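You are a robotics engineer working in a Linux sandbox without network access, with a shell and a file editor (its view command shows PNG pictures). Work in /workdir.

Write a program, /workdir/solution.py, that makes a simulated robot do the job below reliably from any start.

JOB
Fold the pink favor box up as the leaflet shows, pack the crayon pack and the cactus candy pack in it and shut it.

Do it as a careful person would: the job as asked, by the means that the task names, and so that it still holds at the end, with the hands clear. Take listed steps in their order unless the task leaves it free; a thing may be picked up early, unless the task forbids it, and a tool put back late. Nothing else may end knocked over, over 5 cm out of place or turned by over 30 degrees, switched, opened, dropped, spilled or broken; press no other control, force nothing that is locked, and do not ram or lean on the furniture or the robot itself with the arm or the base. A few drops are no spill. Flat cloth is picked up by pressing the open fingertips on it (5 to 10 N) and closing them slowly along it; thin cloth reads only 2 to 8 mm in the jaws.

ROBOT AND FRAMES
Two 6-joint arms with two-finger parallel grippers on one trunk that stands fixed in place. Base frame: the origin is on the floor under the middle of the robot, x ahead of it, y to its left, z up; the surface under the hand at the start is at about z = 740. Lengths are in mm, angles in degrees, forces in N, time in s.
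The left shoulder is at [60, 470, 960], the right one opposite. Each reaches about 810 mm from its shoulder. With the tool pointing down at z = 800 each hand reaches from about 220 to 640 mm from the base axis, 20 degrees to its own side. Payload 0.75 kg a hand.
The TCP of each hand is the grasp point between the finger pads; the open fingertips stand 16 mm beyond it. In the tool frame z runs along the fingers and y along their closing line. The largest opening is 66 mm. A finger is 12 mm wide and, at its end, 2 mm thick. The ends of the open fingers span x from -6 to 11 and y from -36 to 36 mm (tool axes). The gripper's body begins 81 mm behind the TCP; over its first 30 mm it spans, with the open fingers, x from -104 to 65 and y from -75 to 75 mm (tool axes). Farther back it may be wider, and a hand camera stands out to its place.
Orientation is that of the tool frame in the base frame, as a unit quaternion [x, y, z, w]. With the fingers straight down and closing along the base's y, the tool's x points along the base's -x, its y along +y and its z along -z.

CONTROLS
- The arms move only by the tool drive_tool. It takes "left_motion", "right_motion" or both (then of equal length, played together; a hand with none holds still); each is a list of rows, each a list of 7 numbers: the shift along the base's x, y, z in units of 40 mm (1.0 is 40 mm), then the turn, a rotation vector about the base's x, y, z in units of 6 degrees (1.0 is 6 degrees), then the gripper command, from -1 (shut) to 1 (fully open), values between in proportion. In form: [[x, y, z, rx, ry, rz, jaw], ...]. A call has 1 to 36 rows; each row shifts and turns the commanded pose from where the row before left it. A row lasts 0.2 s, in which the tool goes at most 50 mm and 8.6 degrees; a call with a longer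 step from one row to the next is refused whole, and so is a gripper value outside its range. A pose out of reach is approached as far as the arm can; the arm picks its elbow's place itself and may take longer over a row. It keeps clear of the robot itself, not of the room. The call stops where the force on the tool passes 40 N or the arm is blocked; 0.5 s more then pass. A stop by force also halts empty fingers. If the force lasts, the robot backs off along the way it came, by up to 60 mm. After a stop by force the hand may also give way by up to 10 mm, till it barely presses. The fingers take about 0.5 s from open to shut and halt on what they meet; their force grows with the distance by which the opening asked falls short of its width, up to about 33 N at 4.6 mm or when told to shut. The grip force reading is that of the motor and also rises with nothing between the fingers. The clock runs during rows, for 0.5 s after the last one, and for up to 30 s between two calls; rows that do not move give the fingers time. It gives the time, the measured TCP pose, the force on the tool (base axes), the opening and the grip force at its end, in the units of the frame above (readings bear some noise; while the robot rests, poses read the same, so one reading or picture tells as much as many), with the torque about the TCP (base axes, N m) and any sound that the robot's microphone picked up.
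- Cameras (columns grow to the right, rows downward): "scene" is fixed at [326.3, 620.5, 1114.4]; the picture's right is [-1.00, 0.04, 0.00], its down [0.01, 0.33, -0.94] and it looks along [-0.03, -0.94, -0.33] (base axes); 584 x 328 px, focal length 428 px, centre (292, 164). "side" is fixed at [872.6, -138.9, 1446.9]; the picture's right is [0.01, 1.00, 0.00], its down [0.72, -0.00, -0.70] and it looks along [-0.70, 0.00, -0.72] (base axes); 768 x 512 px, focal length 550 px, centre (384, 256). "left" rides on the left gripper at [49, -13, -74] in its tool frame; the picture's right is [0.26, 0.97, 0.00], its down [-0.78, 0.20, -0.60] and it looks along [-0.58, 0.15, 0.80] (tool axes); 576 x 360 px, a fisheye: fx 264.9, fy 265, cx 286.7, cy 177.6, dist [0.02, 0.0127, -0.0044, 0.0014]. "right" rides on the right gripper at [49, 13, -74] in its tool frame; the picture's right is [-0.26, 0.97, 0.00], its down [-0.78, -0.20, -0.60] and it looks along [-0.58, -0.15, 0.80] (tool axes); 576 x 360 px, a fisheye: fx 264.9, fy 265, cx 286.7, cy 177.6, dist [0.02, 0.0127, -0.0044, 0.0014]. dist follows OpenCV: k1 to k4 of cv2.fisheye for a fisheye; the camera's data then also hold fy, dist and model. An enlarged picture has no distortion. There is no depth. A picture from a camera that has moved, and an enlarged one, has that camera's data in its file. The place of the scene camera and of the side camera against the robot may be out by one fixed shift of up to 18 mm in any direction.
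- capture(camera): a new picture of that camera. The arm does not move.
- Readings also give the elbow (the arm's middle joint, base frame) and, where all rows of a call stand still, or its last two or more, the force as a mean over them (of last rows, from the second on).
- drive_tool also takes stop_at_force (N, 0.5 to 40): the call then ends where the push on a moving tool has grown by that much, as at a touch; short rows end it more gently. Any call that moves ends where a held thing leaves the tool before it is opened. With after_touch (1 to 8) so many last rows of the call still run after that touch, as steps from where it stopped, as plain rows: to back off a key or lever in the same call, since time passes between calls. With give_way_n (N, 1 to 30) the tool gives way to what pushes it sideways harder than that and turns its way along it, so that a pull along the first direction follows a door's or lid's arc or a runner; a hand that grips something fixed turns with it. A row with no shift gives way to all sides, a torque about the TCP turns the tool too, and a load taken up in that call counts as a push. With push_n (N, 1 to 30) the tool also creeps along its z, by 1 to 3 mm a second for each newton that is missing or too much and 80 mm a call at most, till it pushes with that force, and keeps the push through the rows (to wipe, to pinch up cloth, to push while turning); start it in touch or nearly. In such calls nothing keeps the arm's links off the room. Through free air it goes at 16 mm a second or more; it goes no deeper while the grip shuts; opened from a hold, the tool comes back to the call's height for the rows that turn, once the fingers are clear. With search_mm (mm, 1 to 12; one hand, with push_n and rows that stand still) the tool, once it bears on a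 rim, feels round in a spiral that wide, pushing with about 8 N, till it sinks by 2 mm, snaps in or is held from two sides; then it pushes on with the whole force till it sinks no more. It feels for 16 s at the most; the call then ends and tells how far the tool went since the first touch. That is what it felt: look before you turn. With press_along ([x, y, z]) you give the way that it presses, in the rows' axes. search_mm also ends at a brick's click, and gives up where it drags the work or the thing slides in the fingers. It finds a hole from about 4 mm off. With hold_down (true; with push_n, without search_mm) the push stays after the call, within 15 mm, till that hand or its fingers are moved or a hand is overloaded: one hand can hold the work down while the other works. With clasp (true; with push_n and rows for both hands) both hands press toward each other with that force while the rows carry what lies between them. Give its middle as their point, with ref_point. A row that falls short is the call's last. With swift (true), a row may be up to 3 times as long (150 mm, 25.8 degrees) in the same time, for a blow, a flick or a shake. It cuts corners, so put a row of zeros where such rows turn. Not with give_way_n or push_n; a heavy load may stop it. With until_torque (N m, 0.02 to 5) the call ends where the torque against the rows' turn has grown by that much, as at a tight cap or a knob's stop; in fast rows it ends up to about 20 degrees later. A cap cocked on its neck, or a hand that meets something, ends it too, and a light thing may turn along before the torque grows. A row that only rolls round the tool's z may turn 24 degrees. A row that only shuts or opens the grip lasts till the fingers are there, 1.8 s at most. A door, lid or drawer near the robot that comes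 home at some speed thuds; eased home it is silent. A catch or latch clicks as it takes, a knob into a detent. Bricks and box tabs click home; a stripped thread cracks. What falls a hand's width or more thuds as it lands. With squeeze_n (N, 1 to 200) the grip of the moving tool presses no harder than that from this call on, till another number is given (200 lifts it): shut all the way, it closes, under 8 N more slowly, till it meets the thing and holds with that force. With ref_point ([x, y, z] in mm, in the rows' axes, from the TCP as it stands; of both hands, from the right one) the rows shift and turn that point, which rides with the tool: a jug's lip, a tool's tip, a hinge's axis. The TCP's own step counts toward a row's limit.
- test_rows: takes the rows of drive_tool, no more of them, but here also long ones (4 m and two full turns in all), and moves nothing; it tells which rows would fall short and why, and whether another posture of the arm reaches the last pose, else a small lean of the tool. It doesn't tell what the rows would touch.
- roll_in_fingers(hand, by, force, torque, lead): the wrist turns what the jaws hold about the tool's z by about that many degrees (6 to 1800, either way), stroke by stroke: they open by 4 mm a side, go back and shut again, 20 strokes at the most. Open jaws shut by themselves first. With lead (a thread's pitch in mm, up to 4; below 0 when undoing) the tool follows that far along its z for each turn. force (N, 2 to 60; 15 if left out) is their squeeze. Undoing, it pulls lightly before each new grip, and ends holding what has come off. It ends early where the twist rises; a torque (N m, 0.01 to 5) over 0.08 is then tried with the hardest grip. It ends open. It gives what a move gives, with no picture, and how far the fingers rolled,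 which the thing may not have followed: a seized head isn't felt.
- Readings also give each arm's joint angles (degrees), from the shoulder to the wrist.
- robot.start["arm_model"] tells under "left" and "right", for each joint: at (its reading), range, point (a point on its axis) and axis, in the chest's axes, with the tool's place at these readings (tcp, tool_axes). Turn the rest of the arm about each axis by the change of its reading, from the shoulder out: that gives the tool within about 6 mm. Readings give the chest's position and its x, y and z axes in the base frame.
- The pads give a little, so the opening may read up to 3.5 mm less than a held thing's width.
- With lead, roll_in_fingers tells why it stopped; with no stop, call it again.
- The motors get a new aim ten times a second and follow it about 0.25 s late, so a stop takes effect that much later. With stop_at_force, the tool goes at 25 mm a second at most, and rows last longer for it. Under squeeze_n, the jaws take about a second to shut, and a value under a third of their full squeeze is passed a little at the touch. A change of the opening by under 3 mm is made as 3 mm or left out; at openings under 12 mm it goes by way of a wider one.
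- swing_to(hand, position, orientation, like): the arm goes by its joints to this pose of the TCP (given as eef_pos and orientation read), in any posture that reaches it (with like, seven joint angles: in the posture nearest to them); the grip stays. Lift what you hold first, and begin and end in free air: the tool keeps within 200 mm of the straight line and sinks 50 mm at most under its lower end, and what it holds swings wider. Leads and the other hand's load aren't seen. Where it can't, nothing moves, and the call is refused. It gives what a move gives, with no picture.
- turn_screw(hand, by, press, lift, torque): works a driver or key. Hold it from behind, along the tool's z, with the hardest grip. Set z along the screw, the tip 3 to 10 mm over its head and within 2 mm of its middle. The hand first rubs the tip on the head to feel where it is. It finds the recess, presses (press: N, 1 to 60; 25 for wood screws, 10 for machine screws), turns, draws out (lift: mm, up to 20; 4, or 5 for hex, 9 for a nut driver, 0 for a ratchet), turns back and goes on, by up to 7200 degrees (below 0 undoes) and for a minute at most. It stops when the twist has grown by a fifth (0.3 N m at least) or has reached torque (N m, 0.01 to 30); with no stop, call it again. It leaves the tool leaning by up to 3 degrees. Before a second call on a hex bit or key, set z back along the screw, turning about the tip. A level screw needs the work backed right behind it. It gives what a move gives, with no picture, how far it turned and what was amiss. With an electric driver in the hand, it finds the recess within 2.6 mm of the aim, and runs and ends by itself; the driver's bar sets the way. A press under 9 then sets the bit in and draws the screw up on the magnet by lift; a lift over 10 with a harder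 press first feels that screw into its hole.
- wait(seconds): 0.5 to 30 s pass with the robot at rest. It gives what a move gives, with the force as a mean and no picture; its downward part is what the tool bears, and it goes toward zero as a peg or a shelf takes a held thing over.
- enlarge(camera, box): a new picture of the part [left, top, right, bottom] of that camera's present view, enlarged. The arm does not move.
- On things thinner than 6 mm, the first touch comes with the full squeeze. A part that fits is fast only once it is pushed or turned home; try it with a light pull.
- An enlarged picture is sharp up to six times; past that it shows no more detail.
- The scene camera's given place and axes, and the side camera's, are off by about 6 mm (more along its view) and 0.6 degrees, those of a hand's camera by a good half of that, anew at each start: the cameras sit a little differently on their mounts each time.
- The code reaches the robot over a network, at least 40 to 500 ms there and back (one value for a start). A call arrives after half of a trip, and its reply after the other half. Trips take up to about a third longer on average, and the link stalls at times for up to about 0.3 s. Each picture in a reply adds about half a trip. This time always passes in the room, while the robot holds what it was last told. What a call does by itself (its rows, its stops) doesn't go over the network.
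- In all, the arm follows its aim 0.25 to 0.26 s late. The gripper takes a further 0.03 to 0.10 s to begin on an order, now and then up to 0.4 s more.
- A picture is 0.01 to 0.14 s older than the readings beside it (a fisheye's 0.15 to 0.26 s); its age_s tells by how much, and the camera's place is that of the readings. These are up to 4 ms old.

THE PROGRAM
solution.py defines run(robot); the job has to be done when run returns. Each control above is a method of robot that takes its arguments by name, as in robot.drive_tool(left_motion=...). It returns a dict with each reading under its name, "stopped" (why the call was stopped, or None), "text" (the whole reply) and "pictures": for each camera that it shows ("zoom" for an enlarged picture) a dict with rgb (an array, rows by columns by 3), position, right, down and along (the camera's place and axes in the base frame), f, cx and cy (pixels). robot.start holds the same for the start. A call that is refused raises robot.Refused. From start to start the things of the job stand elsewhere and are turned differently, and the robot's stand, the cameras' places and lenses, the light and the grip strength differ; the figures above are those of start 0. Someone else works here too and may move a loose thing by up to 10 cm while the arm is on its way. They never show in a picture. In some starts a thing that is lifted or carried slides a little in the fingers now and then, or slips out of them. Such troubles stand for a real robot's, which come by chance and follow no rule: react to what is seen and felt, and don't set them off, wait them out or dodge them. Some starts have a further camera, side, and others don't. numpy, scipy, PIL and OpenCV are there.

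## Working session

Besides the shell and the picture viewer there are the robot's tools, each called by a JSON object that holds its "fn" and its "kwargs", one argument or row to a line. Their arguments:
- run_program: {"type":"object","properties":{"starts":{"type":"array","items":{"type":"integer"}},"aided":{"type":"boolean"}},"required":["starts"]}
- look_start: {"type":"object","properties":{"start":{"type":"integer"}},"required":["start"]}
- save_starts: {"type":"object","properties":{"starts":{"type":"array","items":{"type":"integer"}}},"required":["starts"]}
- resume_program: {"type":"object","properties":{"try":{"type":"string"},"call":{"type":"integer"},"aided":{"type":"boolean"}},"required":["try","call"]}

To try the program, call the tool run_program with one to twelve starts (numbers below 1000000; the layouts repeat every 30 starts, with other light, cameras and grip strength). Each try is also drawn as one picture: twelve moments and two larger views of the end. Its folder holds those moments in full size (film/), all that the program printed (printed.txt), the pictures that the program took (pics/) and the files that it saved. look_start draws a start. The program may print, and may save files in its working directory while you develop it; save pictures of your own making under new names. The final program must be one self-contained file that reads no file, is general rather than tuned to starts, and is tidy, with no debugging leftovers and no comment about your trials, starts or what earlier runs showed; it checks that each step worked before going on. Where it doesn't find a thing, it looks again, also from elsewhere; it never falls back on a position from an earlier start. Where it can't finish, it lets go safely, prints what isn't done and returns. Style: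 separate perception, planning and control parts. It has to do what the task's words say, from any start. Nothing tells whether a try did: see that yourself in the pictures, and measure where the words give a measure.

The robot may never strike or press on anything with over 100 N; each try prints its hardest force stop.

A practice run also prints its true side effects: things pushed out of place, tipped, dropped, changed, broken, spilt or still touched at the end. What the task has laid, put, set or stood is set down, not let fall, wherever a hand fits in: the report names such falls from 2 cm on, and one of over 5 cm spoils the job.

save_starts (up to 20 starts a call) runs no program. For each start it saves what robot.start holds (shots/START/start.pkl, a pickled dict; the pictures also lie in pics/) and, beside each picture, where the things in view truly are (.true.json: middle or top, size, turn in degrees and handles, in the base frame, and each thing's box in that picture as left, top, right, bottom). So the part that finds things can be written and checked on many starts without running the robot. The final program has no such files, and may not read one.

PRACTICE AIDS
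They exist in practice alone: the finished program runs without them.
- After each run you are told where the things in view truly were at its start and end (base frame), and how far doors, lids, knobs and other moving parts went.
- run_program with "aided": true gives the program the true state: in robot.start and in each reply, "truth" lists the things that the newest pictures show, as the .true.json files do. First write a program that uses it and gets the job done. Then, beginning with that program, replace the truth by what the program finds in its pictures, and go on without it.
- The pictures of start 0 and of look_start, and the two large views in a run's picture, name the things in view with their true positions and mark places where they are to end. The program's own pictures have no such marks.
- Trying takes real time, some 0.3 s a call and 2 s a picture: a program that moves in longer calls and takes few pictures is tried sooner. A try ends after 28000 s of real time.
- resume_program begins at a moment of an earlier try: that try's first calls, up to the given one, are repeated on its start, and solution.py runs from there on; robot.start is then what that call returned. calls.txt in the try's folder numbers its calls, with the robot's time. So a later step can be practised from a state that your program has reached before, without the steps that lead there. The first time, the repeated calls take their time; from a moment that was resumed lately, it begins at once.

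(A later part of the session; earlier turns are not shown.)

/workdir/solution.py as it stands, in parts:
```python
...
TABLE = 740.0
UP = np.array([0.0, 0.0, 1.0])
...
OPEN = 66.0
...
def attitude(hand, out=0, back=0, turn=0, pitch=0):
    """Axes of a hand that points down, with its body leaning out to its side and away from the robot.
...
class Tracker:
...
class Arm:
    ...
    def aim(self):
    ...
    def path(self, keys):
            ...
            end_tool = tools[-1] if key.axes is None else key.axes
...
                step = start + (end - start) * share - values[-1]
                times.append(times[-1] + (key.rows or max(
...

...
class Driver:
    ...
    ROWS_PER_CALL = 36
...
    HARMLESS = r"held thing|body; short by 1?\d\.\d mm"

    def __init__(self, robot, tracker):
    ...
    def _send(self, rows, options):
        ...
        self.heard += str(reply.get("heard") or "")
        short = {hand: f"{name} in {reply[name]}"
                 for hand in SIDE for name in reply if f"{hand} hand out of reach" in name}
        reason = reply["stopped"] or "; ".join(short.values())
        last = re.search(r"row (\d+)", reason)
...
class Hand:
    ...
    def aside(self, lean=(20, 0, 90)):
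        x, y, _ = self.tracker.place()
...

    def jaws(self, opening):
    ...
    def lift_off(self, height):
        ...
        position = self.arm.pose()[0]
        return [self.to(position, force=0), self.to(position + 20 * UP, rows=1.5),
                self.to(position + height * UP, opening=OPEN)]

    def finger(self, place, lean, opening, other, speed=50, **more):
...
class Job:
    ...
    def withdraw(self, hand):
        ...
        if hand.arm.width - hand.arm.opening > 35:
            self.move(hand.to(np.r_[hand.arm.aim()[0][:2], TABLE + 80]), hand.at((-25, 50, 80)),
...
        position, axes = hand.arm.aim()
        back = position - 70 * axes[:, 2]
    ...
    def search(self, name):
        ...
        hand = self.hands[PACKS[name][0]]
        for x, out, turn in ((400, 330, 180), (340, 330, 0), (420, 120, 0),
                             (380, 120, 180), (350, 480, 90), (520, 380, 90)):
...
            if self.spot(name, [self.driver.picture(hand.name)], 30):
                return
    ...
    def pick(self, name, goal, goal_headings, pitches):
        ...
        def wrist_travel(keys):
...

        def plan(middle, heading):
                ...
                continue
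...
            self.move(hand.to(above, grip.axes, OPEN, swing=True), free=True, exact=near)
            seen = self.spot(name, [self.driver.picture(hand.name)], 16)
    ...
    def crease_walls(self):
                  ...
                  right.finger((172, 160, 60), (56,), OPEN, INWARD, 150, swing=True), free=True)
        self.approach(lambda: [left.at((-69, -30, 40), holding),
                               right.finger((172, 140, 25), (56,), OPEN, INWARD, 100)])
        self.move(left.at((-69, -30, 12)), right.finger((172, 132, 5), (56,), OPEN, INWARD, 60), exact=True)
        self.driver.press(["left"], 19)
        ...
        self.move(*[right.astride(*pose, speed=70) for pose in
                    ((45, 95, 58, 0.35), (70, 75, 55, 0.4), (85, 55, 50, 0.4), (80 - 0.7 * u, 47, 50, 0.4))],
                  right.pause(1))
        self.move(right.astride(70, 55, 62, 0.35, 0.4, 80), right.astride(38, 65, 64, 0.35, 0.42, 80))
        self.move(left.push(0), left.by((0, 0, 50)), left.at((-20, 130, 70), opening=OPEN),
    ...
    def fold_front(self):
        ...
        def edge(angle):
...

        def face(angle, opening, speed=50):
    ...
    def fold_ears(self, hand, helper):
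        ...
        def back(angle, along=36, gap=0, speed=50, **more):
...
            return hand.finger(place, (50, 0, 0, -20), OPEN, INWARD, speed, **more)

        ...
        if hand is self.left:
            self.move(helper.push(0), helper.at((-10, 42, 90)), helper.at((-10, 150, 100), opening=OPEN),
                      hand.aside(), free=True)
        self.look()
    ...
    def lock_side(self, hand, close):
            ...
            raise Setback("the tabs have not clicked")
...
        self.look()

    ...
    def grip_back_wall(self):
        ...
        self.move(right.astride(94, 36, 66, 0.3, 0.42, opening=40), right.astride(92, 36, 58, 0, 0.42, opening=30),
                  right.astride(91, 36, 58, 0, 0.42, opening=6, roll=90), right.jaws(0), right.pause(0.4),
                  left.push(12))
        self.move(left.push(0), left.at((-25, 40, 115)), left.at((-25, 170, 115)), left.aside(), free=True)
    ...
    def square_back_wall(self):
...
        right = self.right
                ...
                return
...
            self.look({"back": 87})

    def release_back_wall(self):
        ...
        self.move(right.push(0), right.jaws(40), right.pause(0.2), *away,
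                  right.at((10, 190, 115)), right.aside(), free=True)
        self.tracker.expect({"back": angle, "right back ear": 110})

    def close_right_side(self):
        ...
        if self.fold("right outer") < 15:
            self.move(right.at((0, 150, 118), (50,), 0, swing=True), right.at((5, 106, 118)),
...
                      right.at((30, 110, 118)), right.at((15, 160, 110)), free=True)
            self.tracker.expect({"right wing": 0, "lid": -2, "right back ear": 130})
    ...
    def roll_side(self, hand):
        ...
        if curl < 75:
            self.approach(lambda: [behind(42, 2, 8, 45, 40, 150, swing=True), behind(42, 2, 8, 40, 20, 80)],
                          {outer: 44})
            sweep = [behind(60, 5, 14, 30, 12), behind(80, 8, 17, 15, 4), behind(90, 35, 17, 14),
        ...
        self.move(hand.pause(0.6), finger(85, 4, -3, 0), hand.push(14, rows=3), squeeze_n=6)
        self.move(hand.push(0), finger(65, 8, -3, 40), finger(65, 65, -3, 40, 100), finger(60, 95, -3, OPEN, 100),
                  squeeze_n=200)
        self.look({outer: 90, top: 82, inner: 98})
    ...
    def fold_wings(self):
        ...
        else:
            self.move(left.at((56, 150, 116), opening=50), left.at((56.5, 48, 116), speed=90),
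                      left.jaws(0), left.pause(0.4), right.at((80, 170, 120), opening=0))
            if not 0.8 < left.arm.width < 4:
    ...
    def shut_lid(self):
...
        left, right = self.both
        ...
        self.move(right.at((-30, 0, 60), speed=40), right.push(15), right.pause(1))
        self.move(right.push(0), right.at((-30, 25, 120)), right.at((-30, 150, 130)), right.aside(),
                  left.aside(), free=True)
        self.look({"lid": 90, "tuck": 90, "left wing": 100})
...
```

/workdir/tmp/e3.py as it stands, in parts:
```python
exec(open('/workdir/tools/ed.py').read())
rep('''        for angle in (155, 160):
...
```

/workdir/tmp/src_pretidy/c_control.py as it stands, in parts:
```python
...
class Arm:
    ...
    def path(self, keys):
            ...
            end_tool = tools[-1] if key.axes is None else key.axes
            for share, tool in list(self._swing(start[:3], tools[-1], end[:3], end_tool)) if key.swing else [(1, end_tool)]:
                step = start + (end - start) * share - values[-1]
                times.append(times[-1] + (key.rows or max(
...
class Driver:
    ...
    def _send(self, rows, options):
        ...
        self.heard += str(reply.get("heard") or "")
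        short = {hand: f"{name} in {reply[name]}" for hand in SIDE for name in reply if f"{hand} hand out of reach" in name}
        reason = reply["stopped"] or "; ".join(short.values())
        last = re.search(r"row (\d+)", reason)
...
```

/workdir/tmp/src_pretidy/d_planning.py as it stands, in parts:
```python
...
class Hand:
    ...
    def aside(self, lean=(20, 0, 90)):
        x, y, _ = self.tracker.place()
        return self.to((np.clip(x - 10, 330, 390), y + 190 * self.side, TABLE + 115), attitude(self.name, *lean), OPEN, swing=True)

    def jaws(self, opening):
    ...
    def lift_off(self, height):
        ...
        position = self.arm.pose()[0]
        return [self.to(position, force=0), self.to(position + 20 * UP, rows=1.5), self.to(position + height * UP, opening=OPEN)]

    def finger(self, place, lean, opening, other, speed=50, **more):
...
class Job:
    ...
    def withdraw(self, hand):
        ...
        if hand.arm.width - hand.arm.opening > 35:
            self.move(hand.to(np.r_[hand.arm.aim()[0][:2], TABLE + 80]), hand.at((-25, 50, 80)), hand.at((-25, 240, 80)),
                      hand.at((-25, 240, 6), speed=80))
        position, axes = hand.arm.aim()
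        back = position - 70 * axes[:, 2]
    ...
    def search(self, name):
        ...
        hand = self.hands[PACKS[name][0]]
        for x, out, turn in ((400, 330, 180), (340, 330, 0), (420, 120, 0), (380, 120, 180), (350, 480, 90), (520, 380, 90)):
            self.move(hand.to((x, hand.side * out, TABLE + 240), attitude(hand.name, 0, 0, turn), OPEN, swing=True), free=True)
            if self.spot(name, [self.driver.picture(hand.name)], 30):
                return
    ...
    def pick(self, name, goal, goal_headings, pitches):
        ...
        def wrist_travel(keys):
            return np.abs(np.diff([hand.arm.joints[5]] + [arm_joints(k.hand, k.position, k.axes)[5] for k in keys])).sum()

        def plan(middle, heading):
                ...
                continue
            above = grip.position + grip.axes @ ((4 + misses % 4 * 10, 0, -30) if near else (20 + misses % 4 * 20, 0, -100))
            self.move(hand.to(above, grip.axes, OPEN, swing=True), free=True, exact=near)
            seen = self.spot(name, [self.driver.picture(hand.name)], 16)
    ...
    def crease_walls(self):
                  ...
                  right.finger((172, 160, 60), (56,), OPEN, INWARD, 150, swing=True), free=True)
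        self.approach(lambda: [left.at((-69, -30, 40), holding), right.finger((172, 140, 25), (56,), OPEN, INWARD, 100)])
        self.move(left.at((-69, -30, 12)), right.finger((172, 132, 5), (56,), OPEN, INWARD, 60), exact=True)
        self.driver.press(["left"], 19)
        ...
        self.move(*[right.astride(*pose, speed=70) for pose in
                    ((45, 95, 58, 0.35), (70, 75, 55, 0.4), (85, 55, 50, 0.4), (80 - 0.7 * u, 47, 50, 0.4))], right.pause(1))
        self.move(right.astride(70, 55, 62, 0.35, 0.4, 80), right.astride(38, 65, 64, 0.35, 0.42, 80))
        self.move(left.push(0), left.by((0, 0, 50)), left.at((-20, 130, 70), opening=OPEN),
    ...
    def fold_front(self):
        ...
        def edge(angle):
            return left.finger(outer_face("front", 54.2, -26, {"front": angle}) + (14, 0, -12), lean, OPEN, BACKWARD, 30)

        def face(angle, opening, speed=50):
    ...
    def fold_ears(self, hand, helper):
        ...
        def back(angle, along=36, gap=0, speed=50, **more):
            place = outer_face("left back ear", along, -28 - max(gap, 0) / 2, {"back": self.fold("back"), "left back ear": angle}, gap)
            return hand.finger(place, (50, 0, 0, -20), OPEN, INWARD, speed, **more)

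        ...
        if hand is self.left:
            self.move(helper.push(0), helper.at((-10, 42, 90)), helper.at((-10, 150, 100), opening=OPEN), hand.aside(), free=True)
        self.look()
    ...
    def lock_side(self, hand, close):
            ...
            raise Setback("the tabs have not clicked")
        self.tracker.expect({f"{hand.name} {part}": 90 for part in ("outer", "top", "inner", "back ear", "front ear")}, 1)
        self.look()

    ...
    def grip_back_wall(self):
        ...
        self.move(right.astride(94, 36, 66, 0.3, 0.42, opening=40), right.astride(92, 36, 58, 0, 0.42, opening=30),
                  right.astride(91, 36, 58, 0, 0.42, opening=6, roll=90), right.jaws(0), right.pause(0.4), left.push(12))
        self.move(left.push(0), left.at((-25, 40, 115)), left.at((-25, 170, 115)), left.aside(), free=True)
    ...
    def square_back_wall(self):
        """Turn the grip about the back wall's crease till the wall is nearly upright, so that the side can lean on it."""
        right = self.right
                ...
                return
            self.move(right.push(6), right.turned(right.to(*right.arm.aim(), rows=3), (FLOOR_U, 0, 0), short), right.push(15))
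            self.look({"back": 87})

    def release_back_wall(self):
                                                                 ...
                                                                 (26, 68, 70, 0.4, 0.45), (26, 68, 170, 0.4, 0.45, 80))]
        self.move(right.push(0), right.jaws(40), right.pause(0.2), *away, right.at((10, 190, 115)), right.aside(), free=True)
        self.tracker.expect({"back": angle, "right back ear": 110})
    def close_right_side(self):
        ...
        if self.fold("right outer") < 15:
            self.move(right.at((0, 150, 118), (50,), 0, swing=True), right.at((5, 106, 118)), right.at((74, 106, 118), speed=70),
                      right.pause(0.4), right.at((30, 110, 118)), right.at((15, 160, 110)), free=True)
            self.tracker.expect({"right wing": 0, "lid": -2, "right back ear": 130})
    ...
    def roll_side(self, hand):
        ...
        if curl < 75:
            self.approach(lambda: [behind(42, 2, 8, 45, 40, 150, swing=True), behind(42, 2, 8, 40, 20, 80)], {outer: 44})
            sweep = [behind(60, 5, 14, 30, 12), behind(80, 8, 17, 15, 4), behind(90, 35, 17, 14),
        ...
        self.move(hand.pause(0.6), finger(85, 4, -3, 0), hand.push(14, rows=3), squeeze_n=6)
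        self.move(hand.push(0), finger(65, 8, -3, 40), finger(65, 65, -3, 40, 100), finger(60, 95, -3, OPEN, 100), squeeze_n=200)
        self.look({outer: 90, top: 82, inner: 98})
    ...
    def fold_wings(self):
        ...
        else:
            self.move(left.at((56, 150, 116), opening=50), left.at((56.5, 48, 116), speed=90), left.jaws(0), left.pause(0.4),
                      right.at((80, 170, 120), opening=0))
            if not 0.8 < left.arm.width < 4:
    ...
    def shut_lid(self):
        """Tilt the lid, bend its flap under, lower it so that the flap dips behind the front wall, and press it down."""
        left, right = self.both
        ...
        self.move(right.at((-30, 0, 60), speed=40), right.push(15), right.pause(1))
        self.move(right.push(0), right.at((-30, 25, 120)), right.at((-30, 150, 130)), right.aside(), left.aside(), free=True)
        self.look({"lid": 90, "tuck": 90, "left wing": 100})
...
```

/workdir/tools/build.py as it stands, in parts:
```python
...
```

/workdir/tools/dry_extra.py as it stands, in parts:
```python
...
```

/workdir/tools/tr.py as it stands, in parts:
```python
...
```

```bash
cd /workdir && cp -r src tmp/src_pretidy && python3 - <<'E'
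exec(open('tools/ed.py').read())
rep('''            for share, tool in list(self._swing(start[:3], tools[-1], end[:3], end_tool)) if key.swing else [(1, end_tool)]:
''','''            turns = list(self._swing(start[:3], tools[-1], end[:3], end_tool)) if key.swing else [(1, end_tool)]
            for share, tool in turns:
''')
rep('''    HARMLESS = r"held thing|body; short by 1?\\d\\.\\d mm"  # card has slid in the jaws, or a hand has grazed the base's margin
''','''    # Card has slid in the jaws, or a hand has come to the edge of the margin round the base.
    HARMLESS = r"held thing|body; short by 1?\\d\\.\\d mm"
''')
rep('''        short = {hand: f"{name} in {reply[name]}" for hand in SIDE for name in reply if f"{hand} hand out of reach" in name}
''','''        short = {hand: f"{name} in {reply[name]}"
                 for hand in SIDE for name in reply if f"{hand} hand out of reach" in name}
''')
rep('''        return self.to((np.clip(x - 10, 330, 390), y + 190 * self.side, TABLE + 115), attitude(self.name, *lean), OPEN, swing=True)
''','''        position = np.clip(x - 10, 330, 390), y + 190 * self.side, TABLE + 115
        return self.to(position, attitude(self.name, *lean), OPEN, swing=True)
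''')
rep('''        return [self.to(position, force=0), self.to(position + 20 * UP, rows=1.5), self.to(position + height * UP, opening=OPEN)]
''','''        return [self.to(position, force=0), self.to(position + 20 * UP, rows=1.5),
                self.to(position + height * UP, opening=OPEN)]
''')
rep('''            self.move(hand.to(np.r_[hand.arm.aim()[0][:2], TABLE + 80]), hand.at((-25, 50, 80)), hand.at((-25, 240, 80)),
                      hand.at((-25, 240, 6), speed=80))
''','''            self.move(hand.to(np.r_[hand.arm.aim()[0][:2], TABLE + 80]), hand.at((-25, 50, 80)),
                      hand.at((-25, 240, 80)), hand.at((-25, 240, 6), speed=80))
''')
rep('''        for x, out, turn in ((400, 330, 180), (340, 330, 0), (420, 120, 0), (380, 120, 180), (350, 480, 90), (520, 380, 90)):
            self.move(hand.to((x, hand.side * out, TABLE + 240), attitude(hand.name, 0, 0, turn), OPEN, swing=True), free=True)
''','''        for x, out, turn in ((400, 330, 180), (340, 330, 0), (420, 120, 0),
                             (380, 120, 180), (350, 480, 90), (520, 380, 90)):
            axes = attitude(hand.name, turn=turn)
            self.move(hand.to((x, hand.side * out, TABLE + 240), axes, OPEN, swing=True), free=True)
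''')
rep('''            return np.abs(np.diff([hand.arm.joints[5]] + [arm_joints(k.hand, k.position, k.axes)[5] for k in keys])).sum()
''','''            rolls = [hand.arm.joints[5]] + [arm_joints(key.hand, key.position, key.axes)[5] for key in keys]
            return np.abs(np.diff(rolls)).sum()
''')
rep('''            above = grip.position + grip.axes @ ((4 + misses % 4 * 10, 0, -30) if near else (20 + misses % 4 * 20, 0, -100))
''','''            aslant = misses % 4 * 10  # a view that has failed is taken from another angle
            above = grip.position + grip.axes @ ((4 + aslant, 0, -30) if near else (20 + 2 * aslant, 0, -100))
''')
rep('''        self.approach(lambda: [left.at((-69, -30, 40), holding), right.finger((172, 140, 25), (56,), OPEN, INWARD, 100)])
''','''        self.approach(lambda: [left.at((-69, -30, 40), holding),
                               right.finger((172, 140, 25), (56,), OPEN, INWARD, 100)])
''')
rep('''(80 - 0.7 * u, 47, 50, 0.4))], right.pause(1))
''','''(80 - 0.7 * u, 47, 50, 0.4))],
                  right.pause(1))
''')
rep('''            return left.finger(outer_face("front", 54.2, -26, {"front": angle}) + (14, 0, -12), lean, OPEN, BACKWARD, 30)
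''','''            place = outer_face("front", 54.2, -26, {"front": angle}) + (14, 0, -12)
            return left.finger(place, lean, OPEN, BACKWARD, 30)
''')
rep('''            place = outer_face("left back ear", along, -28 - max(gap, 0) / 2, {"back": self.fold("back"), "left back ear": angle}, gap)
''','''            folds = {"back": self.fold("back"), "left back ear": angle}
            place = outer_face("left back ear", along, -28 - max(gap, 0) / 2, folds, gap)
''')
rep('''helper.at((-10, 150, 100), opening=OPEN), hand.aside(), free=True)''','''helper.at((-10, 150, 100), opening=OPEN),
                      hand.aside(), free=True)''')
rep('''        self.tracker.expect({f"{hand.name} {part}": 90 for part in ("outer", "top", "inner", "back ear", "front ear")}, 1)
''','''        parts = "outer", "top", "inner", "back ear", "front ear"
        self.tracker.expect({f"{hand.name} {part}": 90 for part in parts}, 1)
''')
rep('''right.astride(91, 36, 58, 0, 0.42, opening=6, roll=90), right.jaws(0), right.pause(0.4), left.push(12))''','''right.astride(91, 36, 58, 0, 0.42, opening=6, roll=90), right.jaws(0), right.pause(0.4),
                  left.push(12))''')
rep('''"""Turn the grip about the back wall's crease till the wall is nearly upright, so that the side can lean on it."""''','''"""Turn the grip about the back wall's crease till that is nearly upright, for the side to lean on."""''')
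rep('''            self.move(right.push(6), right.turned(right.to(*right.arm.aim(), rows=3), (FLOOR_U, 0, 0), short), right.push(15))
''','''            upright = right.turned(right.to(*right.arm.aim(), rows=3), (FLOOR_U, 0, 0), short)
            self.move(right.push(6), upright, right.push(15))
''')
rep('''*away, right.at((10, 190, 115)), right.aside(), free=True)''','''*away,
                  right.at((10, 190, 115)), right.aside(), free=True)''')
rep('''right.at((5, 106, 118)), right.at((74, 106, 118), speed=70),
                      right.pause(0.4), right.at(''','''right.at((5, 106, 118)),
                      right.at((74, 106, 118), speed=70), right.pause(0.4),
                      right.at(''')
rep('''behind(42, 2, 8, 40, 20, 80)], {outer: 44})''','''behind(42, 2, 8, 40, 20, 80)],
                          {outer: 44})''')
rep('''finger(65, 65, -3, 40, 100), finger(60, 95, -3, OPEN, 100), squeeze_n=200)''','''finger(65, 65, -3, 40, 100), finger(60, 95, -3, OPEN, 100),
                  squeeze_n=200)''')
rep('''left.at((56.5, 48, 116), speed=90), left.jaws(0), left.pause(0.4),
                      right.at(''','''left.at((56.5, 48, 116), speed=90),
                      left.jaws(0), left.pause(0.4), right.at(''')
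rep('''"""Tilt the lid, bend its flap under, lower it so that the flap dips behind the front wall, and press it down."""''','''"""Tilt the lid, bend its flap under, let that dip behind the front wall, and press the lid down."""''')
rep('''right.at((-30, 150, 130)), right.aside(), left.aside(), free=True)''','''right.at((-30, 150, 130)), right.aside(),
                  left.aside(), free=True)''')
E
awk 'length>120{print FILENAME":"FNR":"$0}' src/*.py
python3 tools/build.py final && python3 - <<'E'
import ast,re,collections
s=open('/workdir/solution.py').read();t=ast.parse(s)
words=collections.Counter(re.findall(r'\w+',s))
names=set()
for n in ast.walk(t):
    if isinstance(n,(ast.FunctionDef,ast.ClassDef)):names.add(n.name)
    if isinstance(n,ast.Name):names.add(n.id)
    if isinstance(n,ast.Attribute) and isinstance(n.ctx,ast.Store):names.add(n.attr)
import builtins
print([n for n in names if words[n]<2 and not hasattr(builtins,n)])
for f in ast.walk(t):
    if isinstance(f,ast.FunctionDef):
        loads={n.id for n in ast.walk(f) if isinstance(n,ast.Name) and isinstance(n.ctx,ast.Load)}
        st={n.id for n in ast.walk(f) if isinstance(n,ast.Name) and isinstance(n.ctx,ast.Store)}|{a.arg for a in f.args.args}
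        if st-loads-{'_','self'}:print(f.name,st-loads)
E
python3 tools/dry2.py 1 13 0 2>&1 | tail -5 | cut -c1-200
```

```text
['run']
  roll_side+30 r.rail/right inner=-1 l.rail|r.rail=6 r.eye/right inner=7
  shut_lid+16 r.rail/tuck=-1 r.wrist/tuck=-0
  shut_lid+17 r.rail/tuck=-1 r.wrist/tuck=-1 r.eye/tuck=0
  shut_lid+18 r.eye/tuck=-1 r.wrist/tuck=-1 r.rail/tuck=-1
  t 547
```

{"fn": "run_program", "kwargs": {
  "starts": [65,362,409,70,71,72,73,74,75,76,77,78]
}}

```text
start 65: the program ran to its end; ended at 726 s after 394 calls; force stops 0; side effects: none; picture: runs/073_start65/film.png
truly, at the start (base frame, mm): pink favor box middle [315.0, -23.0, 741.0], turned -70.0 degrees; crayon pack middle [329.0, 336.0, 749.0], turned 74.0 degrees; pink favor box inside top [319.0, -21.0, 743.0], turned -70.0 degrees; cactus candy pack middle [297.0, -321.0, 750.0], turned 70.0 degrees; pink favor box right inner wall middle [376.0, -189.0, 741.0], turned to 0.0 degrees (shut 90.0, open 0.0); pink favor box right wall top middle [366.0, -161.0, 741.0], turned to 0.0 degrees (shut 90.0, open 0.0); pink favor box right outer wall middle [355.0, -132.0, 741.0], turned to -0.0 degrees (shut 90.0, open 0.0); pink favor box right back ear middle [430.0, -97.0, 741.0], turned to 0.0 degrees (shut 90.0, open 0.0); pink favor box right front ear middle [275.0, -154.0, 741.0], turned to -0.0 degrees (shut 90.0, open 0.0); pink favor box right lid wing middle [506.0, -56.0, 741.0], turned to 0.0 degrees (shut 90.0, open 0.0); pink favor box left back ear middle [355.0, 109.0, 741.0], turned to 0.0 degrees (shut 90.0, open 0.0); pink favor box left wall top middle [265.0, 115.0, 741.0], turned to 0.0 degrees (shut 90.0, open 0.0); pink favor box left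 outer wall middle [275.0, 86.0, 741.0], turned to -0.0 degrees (shut 90.0, open 0.0); pink favor box left inner wall middle [254.0, 144.0, 741.0], turned to 0.0 degrees (shut 90.0, open 0.0); pink favor box left lid wing middle [439.0, 126.0, 741.0], turned to 0.0 degrees (shut 90.0, open 0.0); pink favor box back wall middle [394.0, 6.0, 741.0], turned to -0.0 degrees (shut 90.0, open 0.0)
truly, at the end (base frame, mm): pink favor box middle [381.0, -3.0, 741.0], turned -90.0 degrees; crayon pack middle [383.0, 29.0, 752.0], turned 0.0 degrees; pink favor box inside top [385.0, -3.0, 743.0], turned -90.0 degrees; cactus candy pack middle [379.0, -34.0, 753.0], turned 0.0 degrees; pink favor box right wall top middle [381.0, -88.0, 796.0], turned to 93.4 degrees (shut 90.0, open 0.0); pink favor box left wall top middle [380.0, 82.0, 797.0], turned to 86.6 degrees (shut 90.0, open 0.0); pink favor box right outer wall middle [381.0, -92.0, 769.0], turned to 89.5 degrees (shut 90.0, open 0.0); pink favor box left outer wall middle [380.0, 85.0, 769.0], turned to 89.5 degrees (shut 90.0, open 0.0); pink favor box right front ear middle [349.0, -89.0, 768.0], turned to 89.5 degrees (shut 90.0, open 0.0); pink favor box right inner wall middle [381.0, -85.0, 769.0], turned to 85.9 degrees (shut 90.0, open 0.0); pink favor box left inner wall middle [380.0, 78.0, 770.0], turned to 92.6 degrees (shut 90.0, open 0.0); pink favor box left front ear middle [348.0, 82.0, 768.0], turned to 89.5 degrees (shut 90.0, open 0.0); pink favor box right lid wing middle [381.0, -76.0, 775.0], turned to 103.3 degrees (shut 90.0, open 0.0); pink favor box right back ear middle [412.0, -88.0, 767.0], turned to 89.5 degrees (shut 90.0, open 0.0); pink favor box left back ear middle [412.0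, 82.0, 767.0], turned to 89.5 degrees (shut 90.0, open 0.0); pink favor box left lid wing middle [381.0, 69.0, 775.0], turned to 103.3 degrees (shut 90.0, open 0.0)
truly, parts that move: pink favor box right inner wall turns from 90 (shut) to 0 (open) degrees: 0 at the start, 0 to 106.4 on the way, 85.9 at the end; pink favor box right wall top turns from 90 (shut) to 0 (open) degrees: 0 at the start, 0 to 98.6 on the way, 93.4 at the end; pink favor box right outer wall turns from 90 (shut) to 0 (open) degrees: -0 at the start, -0 to 90.7 on the way, 89.5 at the end; pink favor box right back ear turns from 90 (shut) to 0 (open) degrees: 0 at the start, 0 to 172 on the way, 89.5 at the end; pink favor box right front ear turns from 90 (shut) to 0 (open) degrees: -0 at the start, -35.2 to 172 on the way, 89.5 at the end; pink favor box right lid wing turns from 90 (shut) to 0 (open) degrees: 0 at the start, 0 to 172 on the way, 103.3 at the end; pink favor box left back ear turns from 90 (shut) to 0 (open) degrees: 0 at the start, 0 to 172 on the way, 89.5 at the end; pink favor box left wall top turns from 90 (shut) to 0 (open) degrees: 0 at the start, 0 to 98.2 on the way, 86.6 at the end

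start 362: the program ran to its end; ended at 756 s after 383 calls; force stops 0; side effects: none; picture: runs/073_start362/film.png
truly, at the start (base frame, mm): pink favor box middle [374.0, -34.0, 741.0], turned -56.0 degrees; crayon pack middle [342.0, 319.0, 749.0], turned 99.0 degrees; pink favor box inside top [377.0, -32.0, 743.0], turned -56.0 degrees; cactus candy pack middle [313.0, -283.0, 750.0], turned 107.0 degrees; pink favor box left back ear middle [382.0, 103.0, 741.0], turned to 0.0 degrees (shut 90.0, open 0.0); pink favor box left lid wing middle [459.0, 140.0, 741.0], turned to 0.0 degrees (shut 90.0, open 0.0); pink favor box left inner wall middle [275.0, 113.0, 741.0], turned to 0.0 degrees (shut 90.0, open 0.0); pink favor box left wall top middle [292.0, 88.0, 741.0], turned to 0.0 degrees (shut 90.0, open 0.0); pink favor box left outer wall middle [310.0, 62.0, 741.0], turned to -0.0 degrees (shut 90.0, open 0.0); pink favor box right front ear middle [367.0, -171.0, 741.0], turned to -0.0 degrees (shut 90.0, open 0.0); pink favor box right wall top middle [456.0, -156.0, 741.0], turned to 0.0 degrees (shut 90.0, open 0.0); pink favor box right outer wall middle [439.0, -131.0, 741.0], turned to -0.0 degrees (shut 90.0, open 0.0); pink favor box back wall middle [444.0, 13.0, 741.0], turned to -0.0 degrees (shut 90.0, open 0.0); pink favor box lid middle [512.0, 58.0, 741.0], turned to -0.0 degrees (shut 90.0, open 0.0); pink favor box right inner wall middle [473.0, -181.0, 741.0], turned to 0.0 degrees (shut 90.0, open 0.0); pink favor box front wall middle [305.0, -81.0, 741.0], turned to 0.0 degrees (shut 90.0, open 0.0)
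truly, at the end (base frame, mm): pink favor box middle [381.0, -4.0, 741.0], turned -90.0 degrees; crayon pack middle [381.0, 30.0, 752.0], turned 0.0 degrees; pink favor box inside top [385.0, -4.0, 743.0], turned -90.0 degrees; cactus candy pack middle [381.0, -31.0, 753.0], turned 180.0 degrees; pink favor box right wall top middle [381.0, -89.0, 796.0], turned to 93.6 degrees (shut 90.0, open 0.0); pink favor box left wall top middle [382.0, 81.0, 797.0], turned to 89.9 degrees (shut 90.0, open 0.0); pink favor box right outer wall middle [381.0, -93.0, 769.0], turned to 89.5 degrees (shut 90.0, open 0.0); pink favor box right front ear middle [349.0, -89.0, 768.0], turned to 89.5 degrees (shut 90.0, open 0.0); pink favor box right inner wall middle [381.0, -85.0, 769.0], turned to 85.6 degrees (shut 90.0, open 0.0); pink favor box left outer wall middle [382.0, 84.0, 769.0], turned to 89.5 degrees (shut 90.0, open 0.0); pink favor box right lid wing middle [381.0, -76.0, 775.0], turned to 103.3 degrees (shut 90.0, open 0.0); pink favor box right back ear middle [412.0, -89.0, 767.0], turned to 89.5 degrees (shut 90.0, open 0.0); pink favor box left front ear middle [350.0, 81.0, 768.0], turned to 89.5 degrees (shut 90.0, open 0.0); pink favor box left inner wall middle [382.0, 77.0, 770.0], turned to 89.4 degrees (shut 90.0, open 0.0); pink favor box left lid wing middle [382.0, 68.0, 775.0], turned to 103.3 degrees (shut 90.0, open 0.0); pink favor box left back ear middle [413.0, 81.0, 767.0], turned to 89.5 degrees (shut 90.0, open 0.0)
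truly, parts that move: pink favor box left back ear turns from 90 (shut) to 0 (open) degrees: 0 at the start, 0 to 172 on the way, 89.5 at the end; pink favor box left lid wing turns from 90 (shut) to 0 (open) degrees: 0 at the start, 0 to 172 on the way, 103.3 at the end; pink favor box left inner wall turns from 90 (shut) to 0 (open) degrees: 0 at the start, 0 to 110 on the way, 89.4 at the end; pink favor box left wall top turns from 90 (shut) to 0 (open) degrees: 0 at the start, 0 to 98.2 on the way, 89.9 at the end; pink favor box left outer wall turns from 90 (shut) to 0 (open) degrees: -0 at the start, -0 to 90.5 on the way, 89.5 at the end; pink favor box right front ear turns from 90 (shut) to 0 (open) degrees: -0 at the start, -28.2 to 172 on the way, 89.5 at the end; pink favor box right wall top turns from 90 (shut) to 0 (open) degrees: 0 at the start, 0 to 98.6 on the way, 93.6 at the end; pink favor box right outer wall turns from 90 (shut) to 0 (open) degrees: -0 at the start, -0 to 90.8 on the way, 89.5 at the end

start 409: the program ran to its end; ended at 632 s after 383 calls; force stops 0; side effects: none; picture: runs/073_start409/film.png
truly, at the start (base frame, mm): pink favor box middle [346.0, -62.0, 741.0], turned -110.0 degrees; crayon pack middle [344.0, 274.0, 749.0], turned 87.0 degrees; pink favor box inside top [349.0, -63.0, 743.0], turned -110.0 degrees; cactus candy pack middle [588.0, -273.0, 750.0], turned 172.0 degrees; pink favor box right outer wall middle [305.0, -170.0, 741.0], turned to -0.0 degrees (shut 90.0, open 0.0); pink favor box right wall top middle [294.0, -199.0, 741.0], turned to 0.0 degrees (shut 90.0, open 0.0); pink favor box right back ear middle [385.0, -194.0, 741.0], turned to 0.0 degrees (shut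 90.0, open 0.0); pink favor box right inner wall middle [284.0, -228.0, 741.0], turned to 0.0 degrees (shut 90.0, open 0.0); pink favor box right front ear middle [230.0, -136.0, 741.0], turned to -0.0 degrees (shut 90.0, open 0.0); pink favor box left front ear middle [307.0, 70.0, 741.0], turned to -0.0 degrees (shut 90.0, open 0.0); pink favor box left wall top middle [397.0, 76.0, 741.0], turned to 0.0 degrees (shut 90.0, open 0.0); pink favor box left inner wall middle [408.0, 104.0, 741.0], turned to 0.0 degrees (shut 90.0, open 0.0); pink favor box left outer wall middle [386.0, 47.0, 741.0], turned to -0.0 degrees (shut 90.0, open 0.0); pink favor box back wall middle [425.0, -91.0, 741.0], turned to -0.0 degrees (shut 90.0, open 0.0); pink favor box front wall middle [267.0, -32.0, 741.0], turned to 0.0 degrees (shut 90.0, open 0.0); pink favor box right lid wing middle [469.0, -211.0, 741.0], turned to 0.0 degrees (shut 90.0, open 0.0)
truly, at the end (base frame, mm): pink favor box middle [385.0, -5.0, 741.0], turned -90.0 degrees; crayon pack middle [387.0, 30.0, 752.0], turned 0.0 degrees; pink favor box inside top [389.0, -5.0, 743.0], turned -90.0 degrees; cactus candy pack middle [389.0, -34.0, 753.0], turned 179.0 degrees; pink favor box right wall top middle [385.0, -90.0, 796.0], turned to 93.6 degrees (shut 90.0, open 0.0); pink favor box left wall top middle [385.0, 80.0, 796.0], turned to 91.7 degrees (shut 90.0, open 0.0); pink favor box right outer wall middle [385.0, -93.0, 769.0], turned to 89.5 degrees (shut 90.0, open 0.0); pink favor box right front ear middle [353.0, -90.0, 768.0], turned to 89.5 degrees (shut 90.0, open 0.0); pink favor box right inner wall middle [385.0, -86.0, 769.0], turned to 85.7 degrees (shut 90.0, open 0.0); pink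 favor box left outer wall middle [386.0, 84.0, 769.0], turned to 89.5 degrees (shut 90.0, open 0.0); pink favor box right lid wing middle [385.0, -77.0, 775.0], turned to 103.3 degrees (shut 90.0, open 0.0); pink favor box right back ear middle [416.0, -90.0, 767.0], turned to 89.5 degrees (shut 90.0, open 0.0); pink favor box left front ear middle [353.0, 80.0, 768.0], turned to 89.5 degrees (shut 90.0, open 0.0); pink favor box left inner wall middle [385.0, 77.0, 769.0], turned to 87.6 degrees (shut 90.0, open 0.0); pink favor box left lid wing middle [386.0, 67.0, 775.0], turned to 103.3 degrees (shut 90.0, open 0.0); pink favor box left back ear middle [417.0, 80.0, 767.0], turned to 89.5 degrees (shut 90.0, open 0.0)
truly, parts that move: pink favor box right outer wall turns from 90 (shut) to 0 (open) degrees: -0 at the start, -0 to 90.8 on the way, 89.5 at the end; pink favor box right wall top turns from 90 (shut) to 0 (open) degrees: 0 at the start, 0 to 98.6 on the way, 93.6 at the end; pink favor box right back ear turns from 90 (shut) to 0 (open) degrees: 0 at the start, 0 to 172 on the way, 89.5 at the end; pink favor box right inner wall turns from 90 (shut) to 0 (open) degrees: 0 at the start, 0 to 111 on the way, 85.7 at the end; pink favor box right front ear turns from 90 (shut) to 0 (open) degrees: -0 at the start, -22.2 to 172 on the way, 89.5 at the end; pink favor box left front ear turns from 90 (shut) to 0 (open) degrees: -0 at the start, -22.2 to 172 on the way, 89.5 at the end; pink favor box left wall top turns from 90 (shut) to 0 (open) degrees: 0 at the start, 0 to 97.9 on the way, 91.7 at the end; pink favor box left inner wall turns from 90 (shut) to 0 (open) degrees: 0 at the start, 0 to 110.4 on the way, 87.6 at the end

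start 70: the program ran to its end; ended at 658 s after 413 calls; force stops 0; side effects: none; picture: runs/073_start70/film.png
truly, at the start (base frame, mm): pink favor box middle [332.0, -176.0, 741.0], turned -100.0 degrees; crayon pack middle [406.0, 276.0, 749.0], turned -173.0 degrees; pink favor box inside top [336.0, -177.0, 743.0], turned -100.0 degrees; cactus candy pack middle [527.0, -366.0, 750.0], turned 71.0 degrees; pink favor box right back ear middle [394.0, -299.0, 741.0], turned to 0.0 degrees (shut 90.0, open 0.0); pink favor box right outer wall middle [311.0, -291.0, 741.0], turned to -0.0 degrees (shut 90.0, open 0.0); pink favor box right wall top middle [306.0, -321.0, 741.0], turned to 0.0 degrees (shut 90.0, open 0.0); pink favor box back wall middle [415.0, -192.0, 741.0], turned to -0.0 degrees (shut 90.0, open 0.0); pink favor box right lid wing middle [480.0, -302.0, 741.0], turned to 0.0 degrees (shut 90.0, open 0.0); pink favor box left inner wall middle [364.0, -2.0, 741.0], turned to 0.0 degrees (shut 90.0, open 0.0); pink favor box left front ear middle [270.0, -54.0, 741.0], turned to -0.0 degrees (shut 90.0, open 0.0); pink favor box right inner wall middle [300.0, -351.0, 741.0], turned to 0.0 degrees (shut 90.0, open 0.0); pink favor box left wall top middle [358.0, -32.0, 741.0], turned to 0.0 degrees (shut 90.0, open 0.0); pink favor box left outer wall middle [353.0, -62.0, 741.0], turned to -0.0 degrees (shut 90.0, open 0.0); pink favor box lid middle [496.0, -206.0, 741.0], turned to -0.0 degrees (shut 90.0, open 0.0); pink favor box right front ear middle [231.0, -270.0, 741.0], turned to -0.0 degrees (shut 90.0, open 0.0)
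truly, at the end (base frame, mm): pink favor box middle [371.0, -4.0, 741.0], turned -89.0 degrees; crayon pack middle [377.0, 30.0, 752.0], turned -179.0 degrees; pink favor box inside top [375.0, -4.0, 743.0], turned -89.0 degrees; cactus candy pack middle [374.0, -33.0, 753.0], turned -180.0 degrees; pink favor box right wall top middle [372.0, -89.0, 796.0], turned to 93.2 degrees (shut 90.0, open 0.0); pink favor box left wall top middle [370.0, 81.0, 796.0], turned to 92.3 degrees (shut 90.0, open 0.0); pink favor box right outer wall middle [373.0, -92.0, 769.0], turned to 89.5 degrees (shut 90.0, open 0.0); pink favor box left outer wall middle [370.0, 85.0, 769.0], turned to 89.5 degrees (shut 90.0, open 0.0); pink favor box right front ear middle [340.0, -89.0, 768.0], turned to 89.5 degrees (shut 90.0, open 0.0); pink favor box right inner wall middle [372.0, -85.0, 769.0], turned to 86.1 degrees (shut 90.0, open 0.0); pink favor box left inner wall middle [371.0, 77.0, 769.0], turned to 87.0 degrees (shut 90.0, open 0.0); pink favor box left front ear middle [338.0, 81.0, 768.0], turned to 89.5 degrees (shut 90.0, open 0.0); pink favor box right lid wing middle [372.0, -76.0, 775.0], turned to 103.3 degrees (shut 90.0, open 0.0); pink favor box right back ear middle [404.0, -89.0, 767.0], turned to 89.5 degrees (shut 90.0, open 0.0); pink favor box left back ear middle [402.0, 82.0, 767.0], turned to 89.5 degrees (shut 90.0, open 0.0); pink favor box left lid wing middle [371.0, 68.0, 775.0], turned to 103.3 degrees (shut 90.0, open 0.0)
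truly, parts that move: pink favor box right back ear turns from 90 (shut) to 0 (open) degrees: 0 at the start, 0 to 172 on the way, 89.5 at the end; pink favor box right outer wall turns from 90 (shut) to 0 (open) degrees: -0 at the start, -0 to 90.8 on the way, 89.5 at the end; pink favor box right wall top turns from 90 (shut) to 0 (open) degrees: 0 at the start, 0 to 98.6 on the way, 93.2 at the end; pink favor box back wall turns from 90 (shut) to 0 (open) degrees: -0 at the start, -0 to 95.1 on the way, 91.4 at the end; pink favor box right lid wing turns from 90 (shut) to 0 (open) degrees: 0 at the start, 0 to 172 on the way, 103.3 at the end; pink favor box left inner wall turns from 90 (shut) to 0 (open) degrees: 0 at the start, 0 to 110.3 on the way, 87 at the end; pink favor box left front ear turns from 90 (shut) to 0 (open) degrees: -0 at the start, -17 to 172 on the way, 89.5 at the end; pink favor box right inner wall turns from 90 (shut) to 0 (open) degrees: 0 at the start, 0 to 111.2 on the way, 86.1 at the end

start 71: the program ran to its end; ended at 606 s after 384 calls; force stops 0; side effects: none; picture: runs/073_start71/film.png
truly, at the start (base frame, mm): pink favor box middle [290.0, -46.0, 741.0], turned -67.0 degrees; crayon pack middle [391.0, 306.0, 749.0], turned -129.0 degrees; pink favor box inside top [293.0, -45.0, 743.0], turned -67.0 degrees; cactus candy pack middle [458.0, -387.0, 750.0], turned 70.0 degrees; pink favor box right inner wall middle [360.0, -209.0, 741.0], turned to 0.0 degrees (shut 90.0, open 0.0); pink favor box right wall top middle [348.0, -181.0, 741.0], turned to 0.0 degrees (shut 90.0, open 0.0); pink favor box right outer wall middle [335.0, -153.0, 741.0], turned to -0.0 degrees (shut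 90.0, open 0.0); pink favor box right back ear middle [409.0, -114.0, 741.0], turned to 0.0 degrees (shut 90.0, open 0.0); pink favor box right front ear middle [257.0, -180.0, 741.0], turned to -0.0 degrees (shut 90.0, open 0.0); pink favor box right lid wing middle [482.0, -69.0, 741.0], turned to 0.0 degrees (shut 90.0, open 0.0); pink favor box back wall middle [367.0, -13.0, 741.0], turned to -0.0 degrees (shut 90.0, open 0.0); pink favor box front wall middle [213.0, -79.0, 741.0], turned to 0.0 degrees (shut 90.0, open 0.0); pink favor box left wall top middle [232.0, 89.0, 741.0], turned to 0.0 degrees (shut 90.0, open 0.0); pink favor box left outer wall middle [244.0, 60.0, 741.0], turned to -0.0 degrees (shut 90.0, open 0.0); pink favor box left back ear middle [322.0, 87.0, 741.0], turned to 0.0 degrees (shut 90.0, open 0.0); pink favor box left inner wall middle [220.0, 117.0, 741.0], turned to 0.0 degrees (shut 90.0, open 0.0)
truly, at the end (base frame, mm): pink favor box middle [383.0, 3.0, 741.0], turned -88.0 degrees; pink favor box inside top [387.0, 3.0, 743.0], turned -88.0 degrees; cactus candy pack middle [384.0, -27.0, 753.0], turned -178.0 degrees; pink favor box right wall top middle [386.0, -82.0, 796.0], turned to 93.5 degrees (shut 90.0, open 0.0); pink favor box left wall top middle [379.0, 88.0, 796.0], turned to 91.9 degrees (shut 90.0, open 0.0); pink favor box right outer wall middle [386.0, -85.0, 769.0], turned to 89.5 degrees (shut 90.0, open 0.0); pink favor box right front ear middle [354.0, -83.0, 768.0], turned to 89.5 degrees (shut 90.0, open 0.0); pink favor box right inner wall middle [386.0, -78.0, 769.0], turned to 85.7 degrees (shut 90.0, open 0.0); pink favor box left outer wall middle [379.0, 92.0, 769.0], turned to 89.5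 degrees (shut 90.0, open 0.0); pink favor box right lid wing middle [386.0, -69.0, 775.0], turned to 103.3 degrees (shut 90.0, open 0.0); pink favor box right back ear middle [417.0, -81.0, 767.0], turned to 89.5 degrees (shut 90.0, open 0.0); pink favor box left inner wall middle [380.0, 85.0, 769.0], turned to 87.3 degrees (shut 90.0, open 0.0); pink favor box left back ear middle [411.0, 90.0, 767.0], turned to 89.5 degrees (shut 90.0, open 0.0); pink favor box left lid wing middle [380.0, 76.0, 775.0], turned to 103.3 degrees (shut 90.0, open 0.0); pink favor box lid middle [383.0, 3.0, 794.0], turned to 91.2 degrees (shut 90.0, open 0.0); pink favor box tuck flap middle [329.0, 1.0, 768.0], turned to 88.3 degrees (shut 90.0, open 0.0)
truly, parts that move: pink favor box right inner wall turns from 90 (shut) to 0 (open) degrees: 0 at the start, 0 to 111.7 on the way, 85.7 at the end; pink favor box right wall top turns from 90 (shut) to 0 (open) degrees: 0 at the start, 0 to 98.5 on the way, 93.5 at the end; pink favor box right outer wall turns from 90 (shut) to 0 (open) degrees: -0 at the start, -0 to 90.8 on the way, 89.5 at the end; pink favor box right back ear turns from 90 (shut) to 0 (open) degrees: 0 at the start, 0 to 172 on the way, 89.5 at the end; pink favor box right front ear turns from 90 (shut) to 0 (open) degrees: -0 at the start, -27.9 to 172 on the way, 89.5 at the end; pink favor box right lid wing turns from 90 (shut) to 0 (open) degrees: 0 at the start, 0 to 172 on the way, 103.3 at the end; pink favor box back wall turns from 90 (shut) to 0 (open) degrees: -0 at the start, -0 to 95.1 on the way, 91.2 at the end; pink favor box front wall turns from 90 (shut) to 0 (open) degrees: 0 at the start, 0 to 146.8 on the way, 89.2 at the end

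start 72: the program ran to its end; ended at 661 s after 407 calls; force stops 0; side effects: none; picture: runs/073_start72/film.png
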